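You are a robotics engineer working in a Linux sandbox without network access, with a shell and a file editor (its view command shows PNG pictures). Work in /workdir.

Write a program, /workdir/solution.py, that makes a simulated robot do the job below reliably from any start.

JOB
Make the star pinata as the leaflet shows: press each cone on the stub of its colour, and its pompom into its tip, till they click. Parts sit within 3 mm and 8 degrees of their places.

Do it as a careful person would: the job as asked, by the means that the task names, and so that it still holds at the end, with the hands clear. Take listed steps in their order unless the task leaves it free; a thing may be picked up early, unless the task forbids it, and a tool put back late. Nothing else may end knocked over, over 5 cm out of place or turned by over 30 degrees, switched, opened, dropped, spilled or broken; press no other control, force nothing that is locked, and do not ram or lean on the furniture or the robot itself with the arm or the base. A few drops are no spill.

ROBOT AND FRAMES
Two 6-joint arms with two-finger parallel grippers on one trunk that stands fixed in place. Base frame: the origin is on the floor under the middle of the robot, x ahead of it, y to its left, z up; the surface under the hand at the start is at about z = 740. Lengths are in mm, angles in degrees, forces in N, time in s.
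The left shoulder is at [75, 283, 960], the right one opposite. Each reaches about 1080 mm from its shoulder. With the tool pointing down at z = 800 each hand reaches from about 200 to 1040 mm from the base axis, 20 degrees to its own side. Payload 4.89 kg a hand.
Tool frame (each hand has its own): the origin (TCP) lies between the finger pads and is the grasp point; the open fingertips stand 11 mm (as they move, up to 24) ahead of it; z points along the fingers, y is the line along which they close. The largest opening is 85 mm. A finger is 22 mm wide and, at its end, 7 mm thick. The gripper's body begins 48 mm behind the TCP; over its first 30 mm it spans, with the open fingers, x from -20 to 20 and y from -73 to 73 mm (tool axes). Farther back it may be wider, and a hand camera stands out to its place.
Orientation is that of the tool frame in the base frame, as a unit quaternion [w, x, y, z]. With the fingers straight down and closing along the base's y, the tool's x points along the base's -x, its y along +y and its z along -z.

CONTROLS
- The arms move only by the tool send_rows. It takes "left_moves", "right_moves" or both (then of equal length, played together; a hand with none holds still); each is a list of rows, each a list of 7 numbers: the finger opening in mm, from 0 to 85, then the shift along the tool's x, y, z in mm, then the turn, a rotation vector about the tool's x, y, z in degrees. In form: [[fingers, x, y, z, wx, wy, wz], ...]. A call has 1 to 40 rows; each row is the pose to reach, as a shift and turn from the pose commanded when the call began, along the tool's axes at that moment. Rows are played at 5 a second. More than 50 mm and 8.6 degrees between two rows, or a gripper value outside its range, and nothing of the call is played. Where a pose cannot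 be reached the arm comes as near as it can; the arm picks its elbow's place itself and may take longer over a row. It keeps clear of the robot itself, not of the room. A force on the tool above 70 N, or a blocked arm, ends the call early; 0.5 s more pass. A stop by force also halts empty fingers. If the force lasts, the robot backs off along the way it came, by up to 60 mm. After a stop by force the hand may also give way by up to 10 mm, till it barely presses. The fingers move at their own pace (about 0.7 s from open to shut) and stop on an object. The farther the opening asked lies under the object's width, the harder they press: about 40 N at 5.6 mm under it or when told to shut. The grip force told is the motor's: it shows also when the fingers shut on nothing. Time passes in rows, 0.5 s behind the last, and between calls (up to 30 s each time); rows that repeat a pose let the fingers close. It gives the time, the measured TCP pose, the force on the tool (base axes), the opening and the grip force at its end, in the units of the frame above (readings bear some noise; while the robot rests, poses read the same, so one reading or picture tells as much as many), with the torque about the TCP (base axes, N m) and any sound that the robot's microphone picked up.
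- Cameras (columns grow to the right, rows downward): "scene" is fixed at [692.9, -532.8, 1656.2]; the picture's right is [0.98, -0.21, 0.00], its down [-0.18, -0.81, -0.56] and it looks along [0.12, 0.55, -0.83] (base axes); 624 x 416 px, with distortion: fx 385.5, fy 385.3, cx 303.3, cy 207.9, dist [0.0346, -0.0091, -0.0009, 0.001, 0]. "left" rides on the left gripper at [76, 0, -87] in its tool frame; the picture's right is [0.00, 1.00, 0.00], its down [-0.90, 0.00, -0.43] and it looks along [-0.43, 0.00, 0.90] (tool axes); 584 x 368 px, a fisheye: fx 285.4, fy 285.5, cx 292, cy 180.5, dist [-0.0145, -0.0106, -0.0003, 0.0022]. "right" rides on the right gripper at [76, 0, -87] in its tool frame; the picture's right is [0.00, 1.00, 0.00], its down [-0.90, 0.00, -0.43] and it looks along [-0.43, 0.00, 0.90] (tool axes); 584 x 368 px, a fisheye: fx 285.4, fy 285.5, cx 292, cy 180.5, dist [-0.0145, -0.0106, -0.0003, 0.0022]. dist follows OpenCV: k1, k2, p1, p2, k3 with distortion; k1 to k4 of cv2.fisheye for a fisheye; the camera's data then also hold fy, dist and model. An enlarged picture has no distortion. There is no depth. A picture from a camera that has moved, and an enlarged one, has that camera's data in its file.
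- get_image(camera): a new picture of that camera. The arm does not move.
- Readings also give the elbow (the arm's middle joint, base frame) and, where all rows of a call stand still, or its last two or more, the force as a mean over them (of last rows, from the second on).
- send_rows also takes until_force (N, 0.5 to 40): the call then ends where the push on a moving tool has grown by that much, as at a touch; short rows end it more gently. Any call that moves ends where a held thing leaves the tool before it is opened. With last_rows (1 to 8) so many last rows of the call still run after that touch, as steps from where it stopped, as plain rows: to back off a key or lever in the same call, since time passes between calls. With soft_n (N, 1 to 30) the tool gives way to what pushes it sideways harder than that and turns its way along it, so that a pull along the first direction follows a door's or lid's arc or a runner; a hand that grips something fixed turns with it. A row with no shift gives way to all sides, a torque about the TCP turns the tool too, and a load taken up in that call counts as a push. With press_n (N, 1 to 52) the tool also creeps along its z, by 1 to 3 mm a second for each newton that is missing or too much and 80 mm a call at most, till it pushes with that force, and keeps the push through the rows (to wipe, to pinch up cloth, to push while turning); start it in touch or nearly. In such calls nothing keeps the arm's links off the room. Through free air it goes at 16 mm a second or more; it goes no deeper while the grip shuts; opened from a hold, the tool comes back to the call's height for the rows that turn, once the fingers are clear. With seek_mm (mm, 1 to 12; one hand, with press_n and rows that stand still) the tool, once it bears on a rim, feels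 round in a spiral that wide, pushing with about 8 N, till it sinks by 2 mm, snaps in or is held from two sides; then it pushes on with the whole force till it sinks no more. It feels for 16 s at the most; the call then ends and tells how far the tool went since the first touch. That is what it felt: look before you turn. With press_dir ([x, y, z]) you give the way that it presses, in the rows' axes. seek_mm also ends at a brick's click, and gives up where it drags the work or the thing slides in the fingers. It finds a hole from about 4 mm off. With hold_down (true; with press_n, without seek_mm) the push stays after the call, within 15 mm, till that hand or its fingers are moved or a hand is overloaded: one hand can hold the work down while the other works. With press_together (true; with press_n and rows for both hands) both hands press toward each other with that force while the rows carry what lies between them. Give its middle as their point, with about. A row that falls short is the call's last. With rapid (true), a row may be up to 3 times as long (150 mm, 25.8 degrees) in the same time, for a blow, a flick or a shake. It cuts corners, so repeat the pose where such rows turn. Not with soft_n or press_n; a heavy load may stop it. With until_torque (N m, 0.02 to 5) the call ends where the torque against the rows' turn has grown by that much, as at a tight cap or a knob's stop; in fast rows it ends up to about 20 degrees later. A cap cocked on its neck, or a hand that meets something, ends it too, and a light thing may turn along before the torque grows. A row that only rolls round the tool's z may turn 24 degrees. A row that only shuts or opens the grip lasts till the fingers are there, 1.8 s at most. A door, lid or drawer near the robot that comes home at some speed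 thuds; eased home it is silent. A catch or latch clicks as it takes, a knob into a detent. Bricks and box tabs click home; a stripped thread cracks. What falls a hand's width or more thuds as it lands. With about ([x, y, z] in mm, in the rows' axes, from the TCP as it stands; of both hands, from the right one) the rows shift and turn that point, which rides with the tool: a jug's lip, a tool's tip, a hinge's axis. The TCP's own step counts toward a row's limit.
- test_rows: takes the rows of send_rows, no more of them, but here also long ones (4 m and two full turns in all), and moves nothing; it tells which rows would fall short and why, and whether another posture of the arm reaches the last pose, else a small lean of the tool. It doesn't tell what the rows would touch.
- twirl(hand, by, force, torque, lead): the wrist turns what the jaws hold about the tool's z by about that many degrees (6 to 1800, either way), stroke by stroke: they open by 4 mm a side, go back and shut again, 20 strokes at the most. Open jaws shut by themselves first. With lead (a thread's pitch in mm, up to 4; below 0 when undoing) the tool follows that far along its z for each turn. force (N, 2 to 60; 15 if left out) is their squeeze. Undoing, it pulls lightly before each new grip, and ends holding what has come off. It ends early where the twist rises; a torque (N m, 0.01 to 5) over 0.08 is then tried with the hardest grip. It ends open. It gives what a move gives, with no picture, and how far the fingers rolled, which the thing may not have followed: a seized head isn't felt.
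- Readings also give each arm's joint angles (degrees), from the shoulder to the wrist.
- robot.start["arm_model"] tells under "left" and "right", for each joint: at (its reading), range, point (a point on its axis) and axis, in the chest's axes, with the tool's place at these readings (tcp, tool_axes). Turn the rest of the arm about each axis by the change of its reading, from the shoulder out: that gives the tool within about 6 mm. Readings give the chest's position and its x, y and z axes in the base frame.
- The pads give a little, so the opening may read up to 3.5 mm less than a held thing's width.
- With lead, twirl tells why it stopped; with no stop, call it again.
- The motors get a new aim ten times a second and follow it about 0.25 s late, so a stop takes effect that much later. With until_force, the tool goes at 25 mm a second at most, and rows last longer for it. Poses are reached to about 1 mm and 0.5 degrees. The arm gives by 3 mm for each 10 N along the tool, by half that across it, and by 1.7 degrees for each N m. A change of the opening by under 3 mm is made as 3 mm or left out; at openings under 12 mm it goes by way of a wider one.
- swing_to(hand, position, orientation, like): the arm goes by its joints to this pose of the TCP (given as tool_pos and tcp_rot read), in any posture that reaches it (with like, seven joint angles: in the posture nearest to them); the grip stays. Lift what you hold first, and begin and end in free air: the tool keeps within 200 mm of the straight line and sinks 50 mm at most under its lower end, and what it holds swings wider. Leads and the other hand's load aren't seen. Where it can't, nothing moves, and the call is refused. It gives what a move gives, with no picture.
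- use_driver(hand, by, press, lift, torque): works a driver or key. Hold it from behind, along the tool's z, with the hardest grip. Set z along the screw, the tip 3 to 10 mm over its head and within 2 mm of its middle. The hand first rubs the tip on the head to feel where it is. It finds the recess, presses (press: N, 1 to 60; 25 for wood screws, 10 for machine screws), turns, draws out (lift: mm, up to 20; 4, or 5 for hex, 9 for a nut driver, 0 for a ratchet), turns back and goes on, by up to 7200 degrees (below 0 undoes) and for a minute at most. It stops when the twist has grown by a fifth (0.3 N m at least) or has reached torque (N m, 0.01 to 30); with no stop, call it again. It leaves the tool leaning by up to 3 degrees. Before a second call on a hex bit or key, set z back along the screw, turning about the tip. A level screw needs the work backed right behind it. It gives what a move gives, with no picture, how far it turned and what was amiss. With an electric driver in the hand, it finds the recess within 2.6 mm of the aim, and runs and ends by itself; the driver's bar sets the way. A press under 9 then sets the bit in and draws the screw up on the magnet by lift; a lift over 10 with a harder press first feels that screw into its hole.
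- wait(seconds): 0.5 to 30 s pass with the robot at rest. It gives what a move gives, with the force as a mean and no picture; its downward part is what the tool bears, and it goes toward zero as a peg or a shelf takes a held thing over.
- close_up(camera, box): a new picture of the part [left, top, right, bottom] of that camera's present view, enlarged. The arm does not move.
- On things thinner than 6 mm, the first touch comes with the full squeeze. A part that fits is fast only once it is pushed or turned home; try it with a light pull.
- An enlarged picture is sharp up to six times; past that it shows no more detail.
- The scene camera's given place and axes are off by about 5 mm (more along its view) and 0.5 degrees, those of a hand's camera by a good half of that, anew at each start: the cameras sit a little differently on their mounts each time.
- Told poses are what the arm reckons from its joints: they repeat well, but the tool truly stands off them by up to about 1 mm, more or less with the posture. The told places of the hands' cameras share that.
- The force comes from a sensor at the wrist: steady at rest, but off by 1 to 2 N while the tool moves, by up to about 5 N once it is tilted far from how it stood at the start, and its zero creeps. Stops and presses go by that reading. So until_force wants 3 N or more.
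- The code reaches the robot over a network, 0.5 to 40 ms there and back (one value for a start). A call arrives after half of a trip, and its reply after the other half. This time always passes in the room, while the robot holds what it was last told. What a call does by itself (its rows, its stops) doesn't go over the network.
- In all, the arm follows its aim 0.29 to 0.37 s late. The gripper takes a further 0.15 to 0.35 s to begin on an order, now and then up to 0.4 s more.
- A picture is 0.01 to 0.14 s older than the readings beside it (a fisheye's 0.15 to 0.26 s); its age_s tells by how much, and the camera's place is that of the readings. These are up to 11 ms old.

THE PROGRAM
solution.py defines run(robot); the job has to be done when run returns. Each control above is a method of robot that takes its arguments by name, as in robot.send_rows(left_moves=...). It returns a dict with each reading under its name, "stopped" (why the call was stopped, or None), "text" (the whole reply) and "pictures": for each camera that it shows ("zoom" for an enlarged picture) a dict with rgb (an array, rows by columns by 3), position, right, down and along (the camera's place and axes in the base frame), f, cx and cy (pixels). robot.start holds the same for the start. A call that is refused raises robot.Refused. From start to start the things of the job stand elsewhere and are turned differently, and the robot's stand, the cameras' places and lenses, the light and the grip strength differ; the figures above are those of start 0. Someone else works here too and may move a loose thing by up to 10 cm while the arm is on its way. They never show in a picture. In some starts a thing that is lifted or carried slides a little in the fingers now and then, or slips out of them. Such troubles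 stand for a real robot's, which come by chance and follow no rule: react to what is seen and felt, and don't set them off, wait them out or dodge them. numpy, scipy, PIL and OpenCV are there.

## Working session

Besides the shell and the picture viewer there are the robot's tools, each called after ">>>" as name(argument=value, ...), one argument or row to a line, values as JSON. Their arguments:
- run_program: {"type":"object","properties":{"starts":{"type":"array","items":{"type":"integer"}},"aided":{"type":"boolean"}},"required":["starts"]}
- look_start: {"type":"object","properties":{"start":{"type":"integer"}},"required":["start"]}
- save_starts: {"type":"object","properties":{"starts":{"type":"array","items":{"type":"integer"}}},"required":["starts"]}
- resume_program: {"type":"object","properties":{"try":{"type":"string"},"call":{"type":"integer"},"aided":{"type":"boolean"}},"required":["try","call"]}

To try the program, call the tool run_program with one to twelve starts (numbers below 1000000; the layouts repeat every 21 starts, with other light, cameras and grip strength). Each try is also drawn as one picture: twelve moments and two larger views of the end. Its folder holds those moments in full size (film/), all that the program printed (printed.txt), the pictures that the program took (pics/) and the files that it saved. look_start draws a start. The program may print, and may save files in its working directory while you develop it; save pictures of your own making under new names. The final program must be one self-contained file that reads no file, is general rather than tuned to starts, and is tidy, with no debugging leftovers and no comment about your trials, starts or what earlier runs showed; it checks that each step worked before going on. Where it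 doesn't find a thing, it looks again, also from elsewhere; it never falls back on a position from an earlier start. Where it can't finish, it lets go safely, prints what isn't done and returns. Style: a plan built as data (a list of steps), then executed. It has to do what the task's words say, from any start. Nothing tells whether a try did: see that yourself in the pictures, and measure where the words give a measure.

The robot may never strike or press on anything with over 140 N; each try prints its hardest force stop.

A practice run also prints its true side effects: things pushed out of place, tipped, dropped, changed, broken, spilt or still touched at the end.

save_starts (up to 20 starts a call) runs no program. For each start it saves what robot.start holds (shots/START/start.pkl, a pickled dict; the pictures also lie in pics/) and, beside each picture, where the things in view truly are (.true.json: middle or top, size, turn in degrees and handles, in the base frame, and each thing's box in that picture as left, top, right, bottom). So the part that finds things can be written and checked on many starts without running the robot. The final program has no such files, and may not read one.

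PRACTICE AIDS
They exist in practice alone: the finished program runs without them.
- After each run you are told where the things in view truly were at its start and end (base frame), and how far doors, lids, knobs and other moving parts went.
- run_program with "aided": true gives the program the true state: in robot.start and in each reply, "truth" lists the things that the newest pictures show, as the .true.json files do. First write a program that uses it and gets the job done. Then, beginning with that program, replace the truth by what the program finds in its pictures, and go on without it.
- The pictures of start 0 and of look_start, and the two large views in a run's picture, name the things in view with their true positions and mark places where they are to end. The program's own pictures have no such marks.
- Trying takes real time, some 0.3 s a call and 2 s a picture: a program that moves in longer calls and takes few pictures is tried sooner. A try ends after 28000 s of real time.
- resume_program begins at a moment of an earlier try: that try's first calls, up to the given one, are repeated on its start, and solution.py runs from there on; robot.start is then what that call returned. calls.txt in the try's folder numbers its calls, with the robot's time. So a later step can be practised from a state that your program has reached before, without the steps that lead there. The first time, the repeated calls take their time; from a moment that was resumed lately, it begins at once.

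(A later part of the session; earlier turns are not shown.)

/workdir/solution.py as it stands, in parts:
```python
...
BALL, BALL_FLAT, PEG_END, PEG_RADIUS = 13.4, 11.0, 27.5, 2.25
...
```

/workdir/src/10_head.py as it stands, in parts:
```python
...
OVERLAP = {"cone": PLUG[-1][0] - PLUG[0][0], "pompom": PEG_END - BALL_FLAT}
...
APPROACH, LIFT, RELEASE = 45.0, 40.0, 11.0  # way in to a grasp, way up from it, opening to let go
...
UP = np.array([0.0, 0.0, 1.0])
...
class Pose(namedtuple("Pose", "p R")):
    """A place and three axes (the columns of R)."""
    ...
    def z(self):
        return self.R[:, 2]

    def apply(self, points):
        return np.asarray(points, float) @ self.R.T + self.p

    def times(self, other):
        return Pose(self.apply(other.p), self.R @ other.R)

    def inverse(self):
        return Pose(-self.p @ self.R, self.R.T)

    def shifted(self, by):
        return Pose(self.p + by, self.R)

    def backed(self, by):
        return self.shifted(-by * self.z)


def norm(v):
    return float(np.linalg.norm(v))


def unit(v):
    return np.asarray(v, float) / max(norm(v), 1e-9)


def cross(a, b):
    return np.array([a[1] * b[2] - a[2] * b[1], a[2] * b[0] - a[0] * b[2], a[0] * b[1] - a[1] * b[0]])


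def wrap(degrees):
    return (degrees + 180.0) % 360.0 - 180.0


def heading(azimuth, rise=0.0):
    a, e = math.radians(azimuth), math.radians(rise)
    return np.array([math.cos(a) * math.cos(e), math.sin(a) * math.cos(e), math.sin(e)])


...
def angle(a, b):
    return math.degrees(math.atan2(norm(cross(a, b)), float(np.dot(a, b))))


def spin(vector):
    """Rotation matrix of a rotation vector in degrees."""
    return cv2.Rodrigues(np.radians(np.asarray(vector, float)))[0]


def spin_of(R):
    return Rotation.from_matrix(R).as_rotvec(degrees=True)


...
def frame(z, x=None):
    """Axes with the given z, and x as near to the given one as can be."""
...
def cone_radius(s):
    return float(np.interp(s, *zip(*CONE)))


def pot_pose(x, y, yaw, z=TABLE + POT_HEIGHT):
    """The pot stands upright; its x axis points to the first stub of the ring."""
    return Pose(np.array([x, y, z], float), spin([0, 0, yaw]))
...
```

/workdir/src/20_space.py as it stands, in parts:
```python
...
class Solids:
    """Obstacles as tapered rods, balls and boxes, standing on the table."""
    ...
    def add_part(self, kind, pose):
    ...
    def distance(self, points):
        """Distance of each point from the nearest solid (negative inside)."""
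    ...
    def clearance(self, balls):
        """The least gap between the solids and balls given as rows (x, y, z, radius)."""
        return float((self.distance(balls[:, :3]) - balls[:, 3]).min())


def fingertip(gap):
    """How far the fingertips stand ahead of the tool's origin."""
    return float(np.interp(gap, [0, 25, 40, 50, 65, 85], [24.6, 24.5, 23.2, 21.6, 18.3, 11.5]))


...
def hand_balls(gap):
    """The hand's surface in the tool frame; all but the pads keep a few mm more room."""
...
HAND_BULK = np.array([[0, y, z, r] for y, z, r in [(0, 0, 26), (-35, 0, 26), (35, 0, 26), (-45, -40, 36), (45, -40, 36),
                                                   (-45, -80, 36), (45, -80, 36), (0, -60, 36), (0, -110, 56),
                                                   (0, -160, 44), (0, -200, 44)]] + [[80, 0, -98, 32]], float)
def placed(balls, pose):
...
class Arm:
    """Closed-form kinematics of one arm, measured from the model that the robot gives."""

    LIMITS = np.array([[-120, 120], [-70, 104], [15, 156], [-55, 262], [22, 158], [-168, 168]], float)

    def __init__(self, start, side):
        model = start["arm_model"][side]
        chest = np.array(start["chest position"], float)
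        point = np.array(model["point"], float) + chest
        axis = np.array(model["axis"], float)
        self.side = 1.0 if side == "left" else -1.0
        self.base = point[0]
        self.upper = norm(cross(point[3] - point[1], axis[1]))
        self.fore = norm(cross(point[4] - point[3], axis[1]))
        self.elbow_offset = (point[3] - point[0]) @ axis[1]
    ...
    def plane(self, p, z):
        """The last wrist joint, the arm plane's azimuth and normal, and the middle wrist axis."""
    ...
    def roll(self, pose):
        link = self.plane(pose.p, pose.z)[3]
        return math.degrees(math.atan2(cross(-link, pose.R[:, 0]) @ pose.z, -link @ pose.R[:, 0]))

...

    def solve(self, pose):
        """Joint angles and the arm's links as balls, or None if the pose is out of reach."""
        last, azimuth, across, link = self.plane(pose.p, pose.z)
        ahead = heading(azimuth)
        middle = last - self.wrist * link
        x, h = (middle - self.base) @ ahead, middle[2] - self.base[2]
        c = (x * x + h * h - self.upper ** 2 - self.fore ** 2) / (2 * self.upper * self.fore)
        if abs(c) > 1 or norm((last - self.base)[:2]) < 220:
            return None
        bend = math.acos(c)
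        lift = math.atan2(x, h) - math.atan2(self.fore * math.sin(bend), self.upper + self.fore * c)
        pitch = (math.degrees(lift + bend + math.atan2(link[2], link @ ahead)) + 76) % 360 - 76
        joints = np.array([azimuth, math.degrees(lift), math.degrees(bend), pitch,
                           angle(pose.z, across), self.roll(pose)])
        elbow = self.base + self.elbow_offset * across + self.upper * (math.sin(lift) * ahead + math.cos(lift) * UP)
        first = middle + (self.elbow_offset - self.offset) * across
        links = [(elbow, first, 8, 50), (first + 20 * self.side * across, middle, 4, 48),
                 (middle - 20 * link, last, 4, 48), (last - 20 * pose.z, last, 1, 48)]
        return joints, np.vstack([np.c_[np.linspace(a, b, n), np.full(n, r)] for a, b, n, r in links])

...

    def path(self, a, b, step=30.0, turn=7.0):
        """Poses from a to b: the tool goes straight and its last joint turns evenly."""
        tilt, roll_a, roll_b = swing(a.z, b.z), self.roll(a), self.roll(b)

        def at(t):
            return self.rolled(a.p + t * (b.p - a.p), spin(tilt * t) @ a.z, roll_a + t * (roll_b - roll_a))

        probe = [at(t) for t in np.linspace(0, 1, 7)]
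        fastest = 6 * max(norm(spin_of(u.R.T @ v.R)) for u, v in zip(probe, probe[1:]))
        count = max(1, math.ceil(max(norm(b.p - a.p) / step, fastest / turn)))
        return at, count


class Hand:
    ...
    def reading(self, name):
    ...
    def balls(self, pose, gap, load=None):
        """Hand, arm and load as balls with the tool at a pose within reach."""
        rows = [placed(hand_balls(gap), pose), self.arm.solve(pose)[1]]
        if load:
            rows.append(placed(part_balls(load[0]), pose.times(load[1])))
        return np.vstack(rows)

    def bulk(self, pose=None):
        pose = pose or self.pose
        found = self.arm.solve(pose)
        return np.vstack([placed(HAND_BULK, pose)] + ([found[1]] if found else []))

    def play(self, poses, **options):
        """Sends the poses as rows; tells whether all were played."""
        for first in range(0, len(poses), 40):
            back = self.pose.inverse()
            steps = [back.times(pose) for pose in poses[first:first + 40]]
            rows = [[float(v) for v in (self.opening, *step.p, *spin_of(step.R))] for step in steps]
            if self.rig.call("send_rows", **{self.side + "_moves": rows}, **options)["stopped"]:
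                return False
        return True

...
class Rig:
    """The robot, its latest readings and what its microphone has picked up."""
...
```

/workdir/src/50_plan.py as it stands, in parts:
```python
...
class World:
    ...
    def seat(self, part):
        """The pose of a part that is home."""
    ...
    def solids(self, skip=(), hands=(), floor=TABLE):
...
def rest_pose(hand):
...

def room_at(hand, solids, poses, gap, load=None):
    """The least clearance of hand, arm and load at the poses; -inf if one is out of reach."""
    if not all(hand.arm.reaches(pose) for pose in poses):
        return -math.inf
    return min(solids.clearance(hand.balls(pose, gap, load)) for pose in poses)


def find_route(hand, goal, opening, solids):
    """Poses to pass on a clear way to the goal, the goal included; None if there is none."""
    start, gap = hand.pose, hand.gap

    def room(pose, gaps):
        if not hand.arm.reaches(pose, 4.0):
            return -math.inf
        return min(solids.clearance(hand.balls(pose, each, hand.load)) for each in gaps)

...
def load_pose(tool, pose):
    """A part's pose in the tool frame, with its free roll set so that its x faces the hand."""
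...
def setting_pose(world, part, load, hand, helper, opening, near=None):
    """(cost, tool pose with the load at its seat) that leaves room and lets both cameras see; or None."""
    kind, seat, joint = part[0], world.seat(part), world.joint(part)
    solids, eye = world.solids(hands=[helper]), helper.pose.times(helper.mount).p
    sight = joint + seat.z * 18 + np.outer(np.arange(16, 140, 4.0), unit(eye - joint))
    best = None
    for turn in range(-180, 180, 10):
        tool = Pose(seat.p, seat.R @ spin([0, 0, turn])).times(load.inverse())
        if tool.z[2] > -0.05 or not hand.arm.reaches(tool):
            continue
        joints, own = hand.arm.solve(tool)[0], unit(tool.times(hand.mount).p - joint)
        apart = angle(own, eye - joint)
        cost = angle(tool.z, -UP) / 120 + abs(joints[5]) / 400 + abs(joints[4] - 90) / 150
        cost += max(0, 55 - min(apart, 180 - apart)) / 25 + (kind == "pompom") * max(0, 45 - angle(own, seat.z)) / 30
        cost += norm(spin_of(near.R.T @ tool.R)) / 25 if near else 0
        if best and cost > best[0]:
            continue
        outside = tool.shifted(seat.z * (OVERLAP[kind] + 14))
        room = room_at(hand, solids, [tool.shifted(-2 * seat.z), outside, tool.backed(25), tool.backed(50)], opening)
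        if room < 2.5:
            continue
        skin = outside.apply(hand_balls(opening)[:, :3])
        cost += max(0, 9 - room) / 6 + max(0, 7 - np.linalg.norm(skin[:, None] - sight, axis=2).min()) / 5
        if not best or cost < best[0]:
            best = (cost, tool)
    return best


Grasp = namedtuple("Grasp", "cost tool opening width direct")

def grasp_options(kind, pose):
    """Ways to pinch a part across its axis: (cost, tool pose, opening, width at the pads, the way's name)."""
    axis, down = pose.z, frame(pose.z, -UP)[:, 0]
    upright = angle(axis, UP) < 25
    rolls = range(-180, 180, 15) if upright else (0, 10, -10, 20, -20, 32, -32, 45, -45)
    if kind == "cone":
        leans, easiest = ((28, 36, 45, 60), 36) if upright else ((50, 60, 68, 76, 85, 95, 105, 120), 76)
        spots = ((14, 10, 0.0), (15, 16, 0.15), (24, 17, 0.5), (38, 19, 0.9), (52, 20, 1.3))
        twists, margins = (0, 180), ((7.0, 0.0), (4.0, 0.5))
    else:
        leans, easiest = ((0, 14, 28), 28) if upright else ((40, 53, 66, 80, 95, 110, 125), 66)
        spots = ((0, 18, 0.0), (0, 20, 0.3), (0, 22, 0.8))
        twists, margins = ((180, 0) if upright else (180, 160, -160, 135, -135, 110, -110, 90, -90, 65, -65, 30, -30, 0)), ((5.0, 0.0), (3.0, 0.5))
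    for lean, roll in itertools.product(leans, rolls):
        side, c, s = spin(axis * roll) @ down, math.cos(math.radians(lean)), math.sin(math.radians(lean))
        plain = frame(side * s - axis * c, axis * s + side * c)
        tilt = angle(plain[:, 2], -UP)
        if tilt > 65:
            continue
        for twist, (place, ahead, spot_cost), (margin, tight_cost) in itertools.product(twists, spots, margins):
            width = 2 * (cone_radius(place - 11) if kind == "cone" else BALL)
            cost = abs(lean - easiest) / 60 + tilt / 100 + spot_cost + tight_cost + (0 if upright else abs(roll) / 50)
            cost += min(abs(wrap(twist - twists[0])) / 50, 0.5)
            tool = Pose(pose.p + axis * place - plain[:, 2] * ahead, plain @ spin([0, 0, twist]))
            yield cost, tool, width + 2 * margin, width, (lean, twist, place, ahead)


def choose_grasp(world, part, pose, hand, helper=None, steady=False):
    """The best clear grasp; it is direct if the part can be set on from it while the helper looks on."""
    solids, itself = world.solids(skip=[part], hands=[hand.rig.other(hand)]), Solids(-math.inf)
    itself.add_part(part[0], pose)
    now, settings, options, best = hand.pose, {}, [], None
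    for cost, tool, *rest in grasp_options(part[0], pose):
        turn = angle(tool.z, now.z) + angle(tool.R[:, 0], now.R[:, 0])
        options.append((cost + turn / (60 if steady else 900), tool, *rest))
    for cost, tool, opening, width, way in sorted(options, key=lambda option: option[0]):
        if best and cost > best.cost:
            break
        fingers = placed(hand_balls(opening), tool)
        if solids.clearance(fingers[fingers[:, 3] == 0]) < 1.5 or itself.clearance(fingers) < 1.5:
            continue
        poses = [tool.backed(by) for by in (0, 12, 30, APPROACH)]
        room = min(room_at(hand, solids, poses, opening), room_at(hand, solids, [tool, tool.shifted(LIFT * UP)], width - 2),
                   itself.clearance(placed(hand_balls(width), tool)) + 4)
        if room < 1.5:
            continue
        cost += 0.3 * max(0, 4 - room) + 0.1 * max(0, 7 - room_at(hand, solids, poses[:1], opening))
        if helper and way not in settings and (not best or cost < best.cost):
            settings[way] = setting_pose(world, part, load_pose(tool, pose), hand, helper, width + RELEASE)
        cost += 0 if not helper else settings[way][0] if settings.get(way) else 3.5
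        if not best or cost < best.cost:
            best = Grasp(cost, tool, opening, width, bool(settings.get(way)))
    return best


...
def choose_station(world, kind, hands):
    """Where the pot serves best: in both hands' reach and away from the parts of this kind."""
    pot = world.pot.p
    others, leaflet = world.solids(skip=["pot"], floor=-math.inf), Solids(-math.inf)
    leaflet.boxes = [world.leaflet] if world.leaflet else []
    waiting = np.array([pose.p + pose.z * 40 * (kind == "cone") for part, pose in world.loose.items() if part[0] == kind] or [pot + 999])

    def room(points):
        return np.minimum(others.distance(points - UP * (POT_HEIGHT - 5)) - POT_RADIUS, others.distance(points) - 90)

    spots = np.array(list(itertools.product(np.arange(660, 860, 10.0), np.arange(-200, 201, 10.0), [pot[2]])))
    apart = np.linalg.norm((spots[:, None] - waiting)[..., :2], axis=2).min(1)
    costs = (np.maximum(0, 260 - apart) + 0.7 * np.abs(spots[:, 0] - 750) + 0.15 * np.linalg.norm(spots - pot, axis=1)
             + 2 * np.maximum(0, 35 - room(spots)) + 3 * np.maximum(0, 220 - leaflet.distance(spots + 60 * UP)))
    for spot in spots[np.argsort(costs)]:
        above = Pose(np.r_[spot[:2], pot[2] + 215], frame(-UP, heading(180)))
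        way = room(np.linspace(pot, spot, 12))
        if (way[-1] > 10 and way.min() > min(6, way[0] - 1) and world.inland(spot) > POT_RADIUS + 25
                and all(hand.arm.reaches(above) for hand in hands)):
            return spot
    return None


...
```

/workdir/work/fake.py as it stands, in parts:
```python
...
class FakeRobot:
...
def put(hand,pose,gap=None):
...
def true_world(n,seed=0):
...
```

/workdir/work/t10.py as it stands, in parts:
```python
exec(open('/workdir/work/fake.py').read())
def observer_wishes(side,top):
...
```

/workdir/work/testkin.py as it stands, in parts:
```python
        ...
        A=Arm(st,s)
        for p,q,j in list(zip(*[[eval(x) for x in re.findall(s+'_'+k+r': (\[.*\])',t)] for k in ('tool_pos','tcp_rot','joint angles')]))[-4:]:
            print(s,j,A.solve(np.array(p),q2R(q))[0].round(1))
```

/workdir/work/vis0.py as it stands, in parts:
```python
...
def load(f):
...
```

```bash
cd /workdir; python - <<'E'
s=open('src/20_space.py').read()
s=s.replace('''        """The least gap between the solids and balls given as rows (x, y, z, radius)."""
        return float((self.distance(balls[:, :3]) - balls[:, 3]).min())
''','''        """The least gap between the solids and balls given as rows (x, y, z, radius)."""
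        group = np.arange(len(balls)) // 12  # only groups whose first ball is near enough are measured in full
        lead = balls[::12]
        near = self.distance(lead[:, :3])
        offset = balls[:, :3] - lead[group, :3]
        close = balls[near[group] - np.sqrt((offset * offset).sum(1)) - balls[:, 3] <= (near - lead[:, 3]).min() + 1e-6]
        return float((self.distance(close[:, :3]) - close[:, 3]).min())
''')
old=s[s.index('    def solve(self, pose):'):s.index('    def path(self, a, b')]
new='''    def joints(self, pose):
        """The joint angles at a tool pose, or None if the arm is too short or too long for it."""
        last, azimuth, across, link = self.plane(pose.p, pose.z)
        ahead, middle = heading(azimuth), last - self.wrist * link - self.base
        x, h = middle @ ahead, middle[2]
        c = (x * x + h * h - self.upper ** 2 - self.fore ** 2) / (2 * self.upper * self.fore)
        if abs(c) > 1 or norm((last - self.base)[:2]) < 220:
            return None
        bend = math.acos(c)
        lift = math.atan2(x, h) - math.atan2(self.fore * math.sin(bend), self.upper + self.fore * c)
        pitch = (math.degrees(lift + bend + math.atan2(link[2], link @ ahead)) + 76) % 360 - 76
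        roll = math.atan2(link @ pose.R[:, 1], -link @ pose.R[:, 0])
        return np.array([azimuth, math.degrees(lift), math.degrees(bend), pitch, angle(pose.z, across), math.degrees(roll)])

    def reaches(self, pose, slack=0.0):
        joints = self.joints(pose)
        return joints is not None and bool((np.abs(joints - np.clip(joints, *self.LIMITS.T)) <= slack).all())

    def links(self, pose):
        """The forearm and the wrist as balls."""
        last, azimuth, across, link = self.plane(pose.p, pose.z)
        joints, middle = self.joints(pose), last - self.wrist * link
        elbow = self.base + self.elbow_offset * across + self.upper * heading(azimuth, 30 if joints is None else 90 - joints[1])
        first = middle + (self.elbow_offset - self.offset) * across
        ends = np.array([elbow, first, first + 20 * self.side * across, middle, middle - 20 * link, last, last - 20 * pose.z])
        return np.c_[self.SPACING @ ends, np.full(len(self.SPACING), 49.0)]

'''
s=s.replace(old,new)
s=s.replace('''[22, 158], [-168, 168]], float)
''','''[22, 158], [-168, 168]], float)
    SPACING = np.array([np.roll([1 - t, t, 0, 0, 0, 0, 0], first) for first, count in ((0, 8), (2, 4), (4, 4), (6, 1))
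                        for t in np.linspace(0, 1, count)])
''')
s=s.replace("rows = [placed(hand_balls(gap), pose), self.arm.solve(pose)[1]]","rows = [placed(hand_balls(gap), pose), self.arm.links(pose)]")
old=s[s.index('    def bulk(self'):s.index('    def play(self')]
s=s.replace(old,'''    def bulk(self):
        return np.vstack([placed(HAND_BULK, self.pose), self.arm.links(self.pose)])

''')
s=s.replace('''        return math.degrees(math.atan2(cross(-link, pose.R[:, 0]) @ pose.z, -link @ pose.R[:, 0]))''','''        return math.degrees(math.atan2(link @ pose.R[:, 1], -link @ pose.R[:, 0]))''')
open('src/20_space.py','w').write(s)
s=open('src/10_head.py').read()
s=s.replace("    return float(np.linalg.norm(v))","    return math.sqrt(np.dot(v, v))")
open('src/10_head.py','w').write(s)
s=open('src/50_plan.py').read()
old=s[s.index('    best = None\n    for turn in range(-180, 180, 10):'):s.index('Grasp = namedtuple')]
new='''    options, best = [], None
    for turn in range(-180, 180, 10):
        tool = Pose(seat.p, seat.R @ spin([0, 0, turn])).times(load.inverse())
        if tool.z[2] < -0.05 and hand.arm.reaches(tool):
            joints, own = hand.arm.joints(tool), unit(tool.times(hand.mount).p - joint)
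            apart = angle(own, eye - joint)
            cost = angle(tool.z, -UP) / 120 + abs(joints[5]) / 400 + abs(joints[4] - 90) / 150
            cost += max(0, 55 - min(apart, 180 - apart)) / 25 + (kind == "pompom") * max(0, 55 - angle(own, seat.z)) / 25
            options.append((cost + (norm(spin_of(near.R.T @ tool.R)) / 25 if near else 0), tool))
    for cost, tool in sorted(options, key=lambda option: option[0]):
        if best and cost > best[0]:
            break
        outside = tool.shifted(seat.z * (OVERLAP[kind] + 14))
        room = room_at(hand, solids, [tool.shifted(-2 * seat.z), outside, tool.backed(25), tool.backed(50)], opening, least=2.5)
        if room > 2.5:
            skin = outside.apply(hand_balls(opening)[::3, :3])
            cost += max(0, 8 - room) / 8 + max(0, 8 - np.linalg.norm(skin[:, None] - sight, axis=2).min()) / 6
            best = (cost, tool) if not best or cost < best[0] else best
    return best


'''
s=s.replace(old,new)
old=s[s.index('def room_at('):s.index('def find_route')]
s=s.replace(old,'''def room_at(hand, solids, poses, gap, least=0.0):
    """The least clearance of hand and arm at the poses, or the first one under least; -inf out of reach."""
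    room = math.inf
    for pose in poses:
        room = min(room, solids.clearance(hand.balls(pose, gap)) if hand.arm.reaches(pose) else -math.inf)
        if room < least:
            break
    return room


''')
open('src/50_plan.py','w').write(s)
E
cat > work/t11.py <<'E'
exec(open('/workdir/work/fake.py').read())
rig=Rig(FakeRobot(0)); W=true_world(0); w,h=rig.hands['left'],rig.hands['right']
for x in (w,h): print(x.arm.joints(x.pose),x.reading('joint angles'),len(hand_balls(50)))
put(h,rest_pose(h)); part=('cone','green'); pose=W.loose[part]; W.pot=pot_pose(750,20,112+300)
S=W.solids(skip=[part]); I=Solids(-1e9); I.add_part('cone',pose)
for cost,tool,op,wd,way in sorted(grasp_options('cone',pose),key=lambda o:o[0])[:6]:
    print(round(cost,2),way,op,room_at(w,S,[tool],op),I.clearance(placed(hand_balls(op),tool)),I.clearance(placed(hand_balls(wd),tool)))
    L=load_pose(tool,pose); seat=W.seat(part); t=seat.times(L.inverse()); B=w.balls(t.shifted(-2*seat.z),wd+RELEASE); d=W.solids().distance(B[:,:3])-B[:,3]
    print('    set',d.min(),t.inverse().apply(B[np.argmin(d),:3]))
E
python work/t11.py
```

```text
[ 6.18  1.72 90.85 92.56 90.    6.18] [-6.2, 1.7, 0.0, 90.8, 92.5, 90.0, -6.2] 1037
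[ 0.87 10.82 84.07 94.89 90.    0.87] [0.9, 10.8, 0.0, 84.1, 94.9, 90.0, 0.8] 1037
0.1 (76, 0, 14, 10) 58.120000000000005 11.174130243586092 6.934861755489733 -0.05633939862117546
    set 4.13774420115173 [-12.94  27.5   14.07]
0.16 (85, 0, 14, 10) 58.120000000000005 12.048478883756614 6.978305503932568 -0.02767398373224545
    set 2.8820218737259227 [-20.99 -41.5  -17.33]
0.25 (76, 0, 15, 16) 58.093333333333334 13.78633293872027 6.964226026405844 -0.04950575768600275
    set 4.3334477092096915 [-12.94  27.5   20.98]
0.31 (85, 0, 15, 16) 58.093333333333334 14.26823374398767 6.958519437524661 -0.006943711698875264
    set 4.540529871482015 [-12.99 -27.5   17.22]
0.31 (68, 0, 14, 10) 58.120000000000005 -inf 6.969348054609218 -0.04911324872445585
    set 4.136569006943245 [-12.85  27.5   14.34]
0.34 (76, 0, 14, 10) 58.120000000000005 -inf 6.934861755489733 -0.05633939862120085
    set 4.13774420115173 [-12.94  27.5   14.07]
```

```bash
cd /workdir; python - <<'E'
s=open('src/50_plan.py').read()
s=s.replace("sight = joint + seat.z * 18 + np.outer(np.arange(16, 140, 4.0), unit(eye - joint))","sight = joint + seat.z * (80 if kind == \"cone\" else 20) + np.outer(np.arange(8, 140, 4.0), unit(eye - joint))")
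s=s.replace("cost += max(0, 8 - room) / 8 +","cost += max(0, 6 - room) / 10 +")
open('src/50_plan.py','w').write(s)
E
(python work/t10.py 0 1 2 3 4 5 6 7 8 9 > work/p0.txt 2>&1 &  python work/t10.py 10 11 12 13 14 15 16 17 18 19 > work/p1.txt 2>&1; wait); head -36 work/p0.txt | cut -c1-150; echo; cat work/p0.txt work/p1.txt | grep -E "==|station|SHIFT|NO GRASP|None|Error|cost [3-9]" | cut -c1-190
```

```text
== start 0 [779.  22.] leaflet True
  station [750.  20. 830.]
   con ora [850. 295. 774.] 101 cost 0.9 direct lean 76 flip +1.0 tilt 25 at [-13.58   0.    13.39] open 58 route 1 set 0.5 turn 10 route 1 0.6s
   con blu [711. 428. 774.] 101 cost 1.1 direct lean 76 flip +1.0 tilt 25 at [-14.55  -0.    19.63] open 58 route 1 set 0.4 turn 10 route 1 0.6s
   con gre [647. 504. 762.] 86 cost 1.3 direct lean 76 flip +1.0 tilt 10 at [-23.29   0.    22.81] open 58 route 1 set 0.5 turn 10 route 1 1.4s
   con red [880. 481. 749.] 0 cost 1.6 direct lean 36 flip +0.6 tilt 36 at [-14.11   0.    36.42] open 58 route 2 set 0.7 turn 30 route 1 2.5s
   con pur [911. 388. 774.] 101 cost 0.9 direct lean 76 flip +1.0 tilt 25 at [-13.58   0.    13.39] open 58 route 1 set 0.5 turn 10 route 1 0.5s
   con pin [785. 425. 774.] 101 cost 1.3 direct lean 68 flip +0.9 tilt 33 at [-22.25   0.    25.99] open 58 route 1 set 0.2 turn 10 route 1 1.3s
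   con yel [717. 261. 761.] 83 cost 1.8 direct lean 68 flip +0.9 tilt 15 at [-13.91  -0.    21.62] open 58 route 1 set 1.3 turn 80 route 2 2.6s
  station [730. 100. 830.]
   pom ora [ 679. -171.  754.] 66 cost 2.0 direct lean 66 flip +0.8 tilt 0 at [ 0.  0. 20.] open 37 route 1 set 1.2 turn 0 route 1 2.4s
   pom blu [ 865. -145.  775.] 0 cost 1.7 direct lean 28 flip -0.5 tilt 28 at [ 0.  0. 20.] open 37 route 1 set 0.8 turn 60 route 1 3.5s
   pom red [ 800. -145.  775.] 0 cost 1.7 direct lean 28 flip -0.5 tilt 28 at [ 0.  0. 20.] open 37 route 1 set 0.8 turn 60 route 1 3.8s
   pom pur [ 913. -285.  754.] 66 cost 4.2 direct lean 53 flip -0.6 tilt 22 at [ 0. -0. 22.] open 37 route 1 set 0.9 turn 70 route 1 3.4s
   pom pin [ 675. -313.  754.] 66 cost 1.0 direct lean 66 flip -0.9 tilt 0 at [ 0.  0. 18.] open 37 route 1 set 0.8 turn -40 route 1 0.7s
   pom gre [ 753. -342.  754.] 66 cost 1.0 direct lean 66 flip -0.9 tilt 0 at [ 0.  0. 18.] open 37 route 1 set 0.8 turn -40 route 1 0.9s
   pom yel [ 735. -210.  775.] 0 cost 1.3 direct lean 14 flip -0.2 tilt 14 at [ 0.  0. 18.] open 37 route 1 set 0.7 turn 80 route 2 3.2s
== start 1 [791.  21.] leaflet True
  station [750.   0. 830.]
   con ora [731. 239. 774.] 101 cost 1.0 direct lean 76 flip +1.0 tilt 25 at [-13.58  -0.    13.39] open 58 route 1 set 0.5 turn 10 route 1 0.6s
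   con blu [781. 309. 774.] 101 cost 2.5 direct lean 76 flip +1.0 tilt 32 at [-14.55   0.    19.63] open 58 route 1 set 0.4 turn 10 route 1 1.5s
   con gre [698. 426. 774.] 101 cost 1.3 direct lean 68 flip +0.9 tilt 33 at [-22.25   0.    25.99] open 58 route 1 set 0.2 turn 10 route 1 1.5s
   con red [881. 439. 777.] 109 cost 1.0 direct lean 76 flip +1.0 tilt 33 at [-13.58   0.    13.39] open 58 route 1 set 0.5 turn 10 route 2 0.7s
   con pur [888. 322. 774.] 101 cost 0.9 direct lean 76 flip +1.0 tilt 25 at [-13.58   0.    13.39] open 58 route 1 set 0.5 turn 10 route 2 0.7s
   con pin [852. 389. 774.] 101 cost 1.3 direct lean 68 flip +0.9 tilt 33 at [-22.25  -0.    25.99] open 58 route 1 set 0.2 turn 10 route 1 1.2s
   con yel [675. 338. 765.] 101 cost 2.1 direct lean 76 flip -1.0 tilt 25 at [14.55  0.   19.63] open 58 route 1 set 1.0 turn 150 route 2 2.4s
  station [750.  70. 830.]
   pom ora [ 735. -195.  775.] 0 cost 1.7 direct lean 28 flip -0.5 tilt 28 at [ 0.  0. 20.] open 37 route 1 set 0.8 turn 60 route 1 3.8s
   pom blu [ 865. -195.  775.] 0 cost 1.7 direct lean 28 flip -0.5 tilt 28 at [ 0.  0. 20.] open 37 route 1 set 0.8 turn 60 route 1 3.5s
   pom red [ 893. -395.  754.] 66 cost 0.8 direct lean 66 flip -0.9 tilt 0 at [ 0.  0. 18.] open 37 route 1 set 0.8 turn -40 route 1 0.6s
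   pom pur [ 683. -316.  754.] 66 cost 1.3 direct lean 66 flip -0.9 tilt 0 at [ 0.  0. 18.] open 37 route 1 set 0.9 turn -50 route 1 0.9s
   pom pin [ 636. -193.  754.] 66 cost 0.9 direct lean 66 flip -0.9 tilt 0 at [ 0.  0. 18.] open 37 route 1 set 0.8 turn -40 route 1 0.8s
   pom gre [ 729. -397.  754.] 66 cost 1.0 direct lean 66 flip -0.9 tilt 0 at [ 0.  0. 18.] open 37 route 1 set 0.8 turn -40 route 1 0.8s
   pom yel [ 735. -260.  775.] 0 cost 1.3 direct lean 14 flip -0.2 tilt 14 at [ 0.  0. 18.] open 37 route 1 set 0.7 turn 80 route 2 3.4s
== start 2 [795.  81.] leaflet False
  station [750. -60. 830.]

== start 0 [779.  22.] leaflet True
  station [750.  20. 830.]
  station [730. 100. 830.]
   pom pur [ 913. -285.  754.] 66 cost 4.2 direct lean 53 flip -0.6 tilt 22 at [ 0. -0. 22.] open 37 route 1 set 0.9 turn 70 route 1 3.4s
== start 1 [791.  21.] leaflet True
  station [750.   0. 830.]
  station [750.  70. 830.]
== start 2 [795.  81.] leaflet False
  station [750. -60. 830.]
  station [750.  60. 830.]
   pom ora [ 692. -220.  754.] 66 cost 4.7 direct lean 40 flip +0.0 tilt 26 at [ 0.  0. 22.] open 33 route 1 set 0.7 turn 20 route 1 3.2s
   pom pur [ 908. -348.  754.] 66 NO GRASP 2.7s
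== start 3 [859.  84.] leaflet False
  station [750. -30. 830.]
  station [750.  50. 830.]
   pom pin [ 929. -372.  754.] 66 cost 3.9 direct lean 53 flip +0.3 tilt 16 at [ 0. -0. 22.] open 37 route 1 set 1.3 turn 10 route 1 3.2s
== start 4 [769.  32.] leaflet False
  station [750.   0. 830.]
   con pin [799. 297. 774.] 101 cost 1.3 direct lean 68 flip +0.9 tilt 33 at [-22.25   0.    25.99] open 58 route None set 0.2 turn 10 route None 1.8s
  station [750.  70. 830.]
   pom pur [ 813. -370.  754.] 66 cost 4.3 direct lean 53 flip -0.6 tilt 22 at [-0.  0. 22.] open 37 route 1 set 0.9 turn 70 route 1 2.8s
== start 5 [811. -17.] leaflet False
  station [ 710. -130.  830.]
  station [750. -30. 830.]
== start 6 [804.  -2.] leaflet True
  station [ 710. -130.  830.]
  station [750. -30. 830.]
   pom pur [ 908. -329.  754.] 66 cost 3.0 direct lean 66 flip +0.8 tilt 9 at [ 0.  0. 20.] open 37 route 1 set 1.3 turn -0 route 1 2.4s
== start 7 [851. 112.] leaflet True
  station [750.  70. 830.]
   con blu [790. 485. 774.] 101 cost 3.6 direct lean 95 flip +1.0 tilt 21 at [-37.86  -0.    15.69] open 47 route 1 set 0.5 turn 10 route 2 1.1s
  station [700. 140. 830.]
== start 8 [802. 116.] leaflet False
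  station [750.  40. 830.]
  station [680. 160. 830.]
   pom blu [ 727. -271.  754.] 66 cost 5.2 SHIFT lean 66 flip +0.0 tilt 0 at [ 0.  0. 20.] open 37 route 1 landing (array([ 720. , -340. ,  754.5]), 66) 3.1s
   pom pur [ 678. -158.  754.] 66 cost 3.1 direct lean 53 flip -0.6 tilt 13 at [ 0.  0. 20.] open 37 route 1 set 1.2 turn 80 route 1 4.9s
== start 9 [ 761. -122.] leaflet True
  station [ 710. -120.  830.]
  station [750. -40. 830.]
== start 10 [766. -54.] leaflet False
  station [740. -90. 830.]
  station [750.  20. 830.]
   pom pur [ 846. -421.  754.] 66 cost 5.4 SHIFT lean 66 flip +0.0 tilt 9 at [ 0.  0. 20.] open 37 route 1 landing (array([ 820. , -480. ,  754.5]), 66) 3.2s
   pom pin [ 691. -372.  754.] 66 cost 4.2 direct lean 53 flip +0.3 tilt 13 at [ 0.  0. 22.] open 37 route 1 set 1.3 turn 10 route 1 2.8s
== start 11 [821. 149.] leaflet False
  station [750.  70. 830.]
  station [730. 100. 830.]
== start 12 [801.  31.] leaflet True
  station [750.  20. 830.]
  station [740.  90. 830.]
   pom ora [ 692. -162.  754.] 66 cost 6.3 SHIFT lean 66 flip +0.4 tilt 9 at [-0.  0. 22.] open 37 route 1 landing (array([ 720. , -380. ,  754.5]), 66) 3.2s
== start 13 [787. 143.] leaflet False
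  station [750.  40. 830.]
  station [730. 100. 830.]
   pom pur [ 687. -172.  754.] 75 cost 4.8 SHIFT lean 66 flip +0.0 tilt 9 at [ 0.  0. 20.] open 37 route 1 landing (array([ 800. , -380. ,  754.5]), 66) 3.5s
== start 14 [793.  11.] leaflet True
  station [750. -20. 830.]
  station [750.  60. 830.]
   pom ora [ 687. -359.  754.] 66 cost 3.0 direct lean 53 flip -0.6 tilt 16 at [-0. -0. 22.] open 37 route 1 set 0.9 turn 70 route 1 5.3s
   pom pur [ 911. -285.  754.] 66 NO GRASP 2.8s
== start 15 [854. -37.] leaflet False
  station [740. -90. 830.]
  station [750. -10. 830.]
== start 16 [782. 101.] leaflet True
  station [750. -40. 830.]
   con ora [680. 291. 774.] 101 cost 5.2 SHIFT lean 120 flip -0.9 tilt 19 at [12.99 -0.    8.5 ] open 58 route 1 landing (array([770.  , 526.26, 765.58]), 101) 1.8s
  station [750.  20. 830.]
== start 17 [898. 178.] leaflet False
  station [750.  50. 830.]
  station [700. 140. 830.]
   pom blu [ 964. -157.  754.] 66 cost 5.1 SHIFT lean 80 flip -0.7 tilt 14 at [-0.  0. 20.] open 37 route 1 landing (array([ 820. , -320. ,  754.5]), 66) 3.0s
   pom pur [ 734. -227.  754.] 111 cost 4.7 direct lean 66 flip +0.8 tilt 49 at [ 0. -0. 22.] open 37 route 1 set 1.2 turn 0 route 1 2.4s
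   pom pin [ 733. -163.  754.] 66 cost 4.7 SHIFT lean 66 flip -0.3 tilt 0 at [ 0.  0. 20.] open 37 route 1 landing (array([ 760. , -320. ,  754.5]), 66) 3.3s
== start 18 [853.  83.] leaflet False
  station [750. -10. 830.]
  station [730. 100. 830.]
   pom blu [ 916. -235.  754.] 66 cost 3.4 direct lean 53 flip +0.3 tilt 13 at [-0.  0. 22.] open 37 route 1 set 1.4 turn -10 route 1 3.2s
== start 19 [856.  57.] leaflet False
  station [750. -70. 830.]
  station [750.  20. 830.]
   pom pin [ 908. -427.  754.] 66 cost 3.2 direct lean 53 flip +0.3 tilt 13 at [ 0.  0. 22.] open 37 route 1 set 1.3 turn -40 route 1 3.1s
```

```bash
cd /workdir; python - <<'E'
s=open('src/50_plan.py').read()
old=s[s.index('    if kind == "cone":\n        leans, easiest'):s.index('def choose_grasp')]
new='''    # A spot is (place on the axis, its way ahead of the tool's origin, its way off the pads' middle, cost).
    if kind == "cone":
        leans, easiest = ((28, 36, 45, 60), 36) if upright else ((50, 60, 68, 76, 85, 95, 105, 120), 76)
        spots = ((14, 10, 0, 0.0), (15, 16, 0, 0.15), (24, 17, 0, 0.7), (38, 19, 0, 1.1), (52, 20, 0, 1.5))
        twists, margins = (0, 180), ((7.0, 0.0), (4.0, 0.5))
    else:
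        leans, easiest = ((0, 14, 28), 28) if upright else ((40, 53, 66, 80, 95, 110), 66)
        spots = ((0, 18, 0, 0.0), (0, 20, 0, 0.4), (0, 20, 4.5, 1.0), (0, 20, -4.5, 1.0), (0, 21.5, 0, 2.5))
        twists = (180, 0) if upright else (180, 160, -160, 135, -135, 110, -110, 90, -90, 65, -65, 30, -30, 0)
        margins = ((5.0, 0.0), (3.0, 0.5))
    for lean, roll in itertools.product(leans, rolls):
        side, c, s = spin(axis * roll) @ down, math.cos(math.radians(lean)), math.sin(math.radians(lean))
        plain = frame(side * s - axis * c, axis * s + side * c)
        tilt = angle(plain[:, 2], -UP)
        for twist in twists if tilt < 60 else ():
            axes = plain @ spin([0, 0, twist])
            cost = abs(lean - easiest) / 60 + tilt / 100 + min(abs(wrap(twist - twists[0])) / 50, 0.6)
            cost += 0 if upright else abs(roll) / 50
            for (place, ahead, off, spot_cost), (margin, tight_cost) in itertools.product(spots, margins):
                width = 2 * (cone_radius(place - 11) if kind == "cone" else BALL)
                tool = Pose(pose.p + axis * place - axes @ [off, 0, ahead], axes)
                yield cost + spot_cost + tight_cost, tool, width + 2 * margin, width, (lean, twist, place, ahead, off)


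'''
s=s.replace(old,new)
s=s.replace("else 3.5\n","else 3.0\n")
s=s.replace("np.maximum(0, 260 - apart) + 0.7 * np.abs(spots[:, 0] - 750)","np.maximum(0, 250 - apart) + 1.2 * np.abs(spots[:, 0] - 750)")
open('src/50_plan.py','w').write(s)
E
cat > work/t11.py <<'E'
exec(open('/workdir/work/fake.py').read())
rig=Rig(FakeRobot(4)); W=true_world(4); w,h=rig.hands['left'],rig.hands['right']
put(h,rest_pose(h)); put(w,rest_pose(w),57); part=('cone','pink'); pose=W.loose[part]; W.pot=pot_pose(750,0,112+240)
for c in ('orange','blue','green','red','purple'): del W.loose['cone',c]; W.fitted.append(('cone',c))
g=choose_grasp(W,part,pose,w,h); goal=g.tool.backed(45); print(w.arm.joints(goal),w.arm.joints(w.pose))
at,count=w.arm.path(w.pose,goal,20,8)
for t in np.linspace(0,1,count+1): print(w.arm.joints(at(t)),W.solids(hands=[h]).clearance(w.balls(at(t),58)))
E
python work/t11.py
```

```text
[ -11.13   58.79   50.83   93.13   61.01 -121.42] [ 15.11  -9.55 104.98  95.43  90.    15.11]
[ 15.11  -9.55 104.98  95.43  90.    15.11] 330.9566459899431
[ 13.04  -7.05 104.68  97.55  88.57   9.17] 312.09076784448837
[ 11.1   -4.48 104.2   99.47  87.14   3.23] 293.52481584462066
[  9.29  -1.84 103.53 101.19  85.73  -2.7 ] 275.32736217226665
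[  7.59   0.86 102.7  102.71  84.32  -8.64] 257.57602840341707
[  6.     3.6  101.69 104.03  82.94 -14.57] 240.35906792938954
[  4.51   6.38 100.5  105.16  81.57 -20.51] 223.77731367436286
[  3.1    9.19  99.15 106.08  80.21 -26.44] 207.94641407300807
[  1.78  12.03  97.63 106.8   78.88 -32.38] 192.94366103267947
[  0.54  14.89  95.94 107.33  77.56 -38.32] 177.96630653532307
[ -0.63  17.77  94.08 107.67  76.26 -44.25] 163.38464969696386
[ -1.74  20.67  92.05 107.8   74.99 -50.19] 150.20288178737746
[ -2.78  23.59  89.85 107.74  73.73 -56.12] 138.519183665504
[ -3.76  26.53  87.47 107.49  72.48 -62.06] 128.33116856896433
[ -4.69  29.49  84.91 107.04  71.26 -68.  ] 119.9507324818655
[ -5.57  32.48  82.17 106.4   70.05 -73.93] 110.83444634855326
[ -6.4   35.5   79.22 105.55  68.86 -79.87] 92.6858444635867
[ -7.19  38.57  76.05 104.5   67.69 -85.8 ] 75.4702569037551
[ -7.93  41.69  72.66 103.24  66.54 -91.74] 59.641930631519585
[ -8.64  44.87  69.   101.75  65.4  -97.68] 46.038953784731824
[  -9.31   48.15   65.05  100.03   64.27 -103.61] 30.424903512942414
[  -9.95   51.53   60.76   98.04   63.17 -109.55] 13.385642932114067
[ -10.55   55.06   56.05   95.76   62.08 -115.48] 10.998216505190674
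[ -11.13   58.79   50.83   93.13   61.01 -121.42] 14.428734948675455
```

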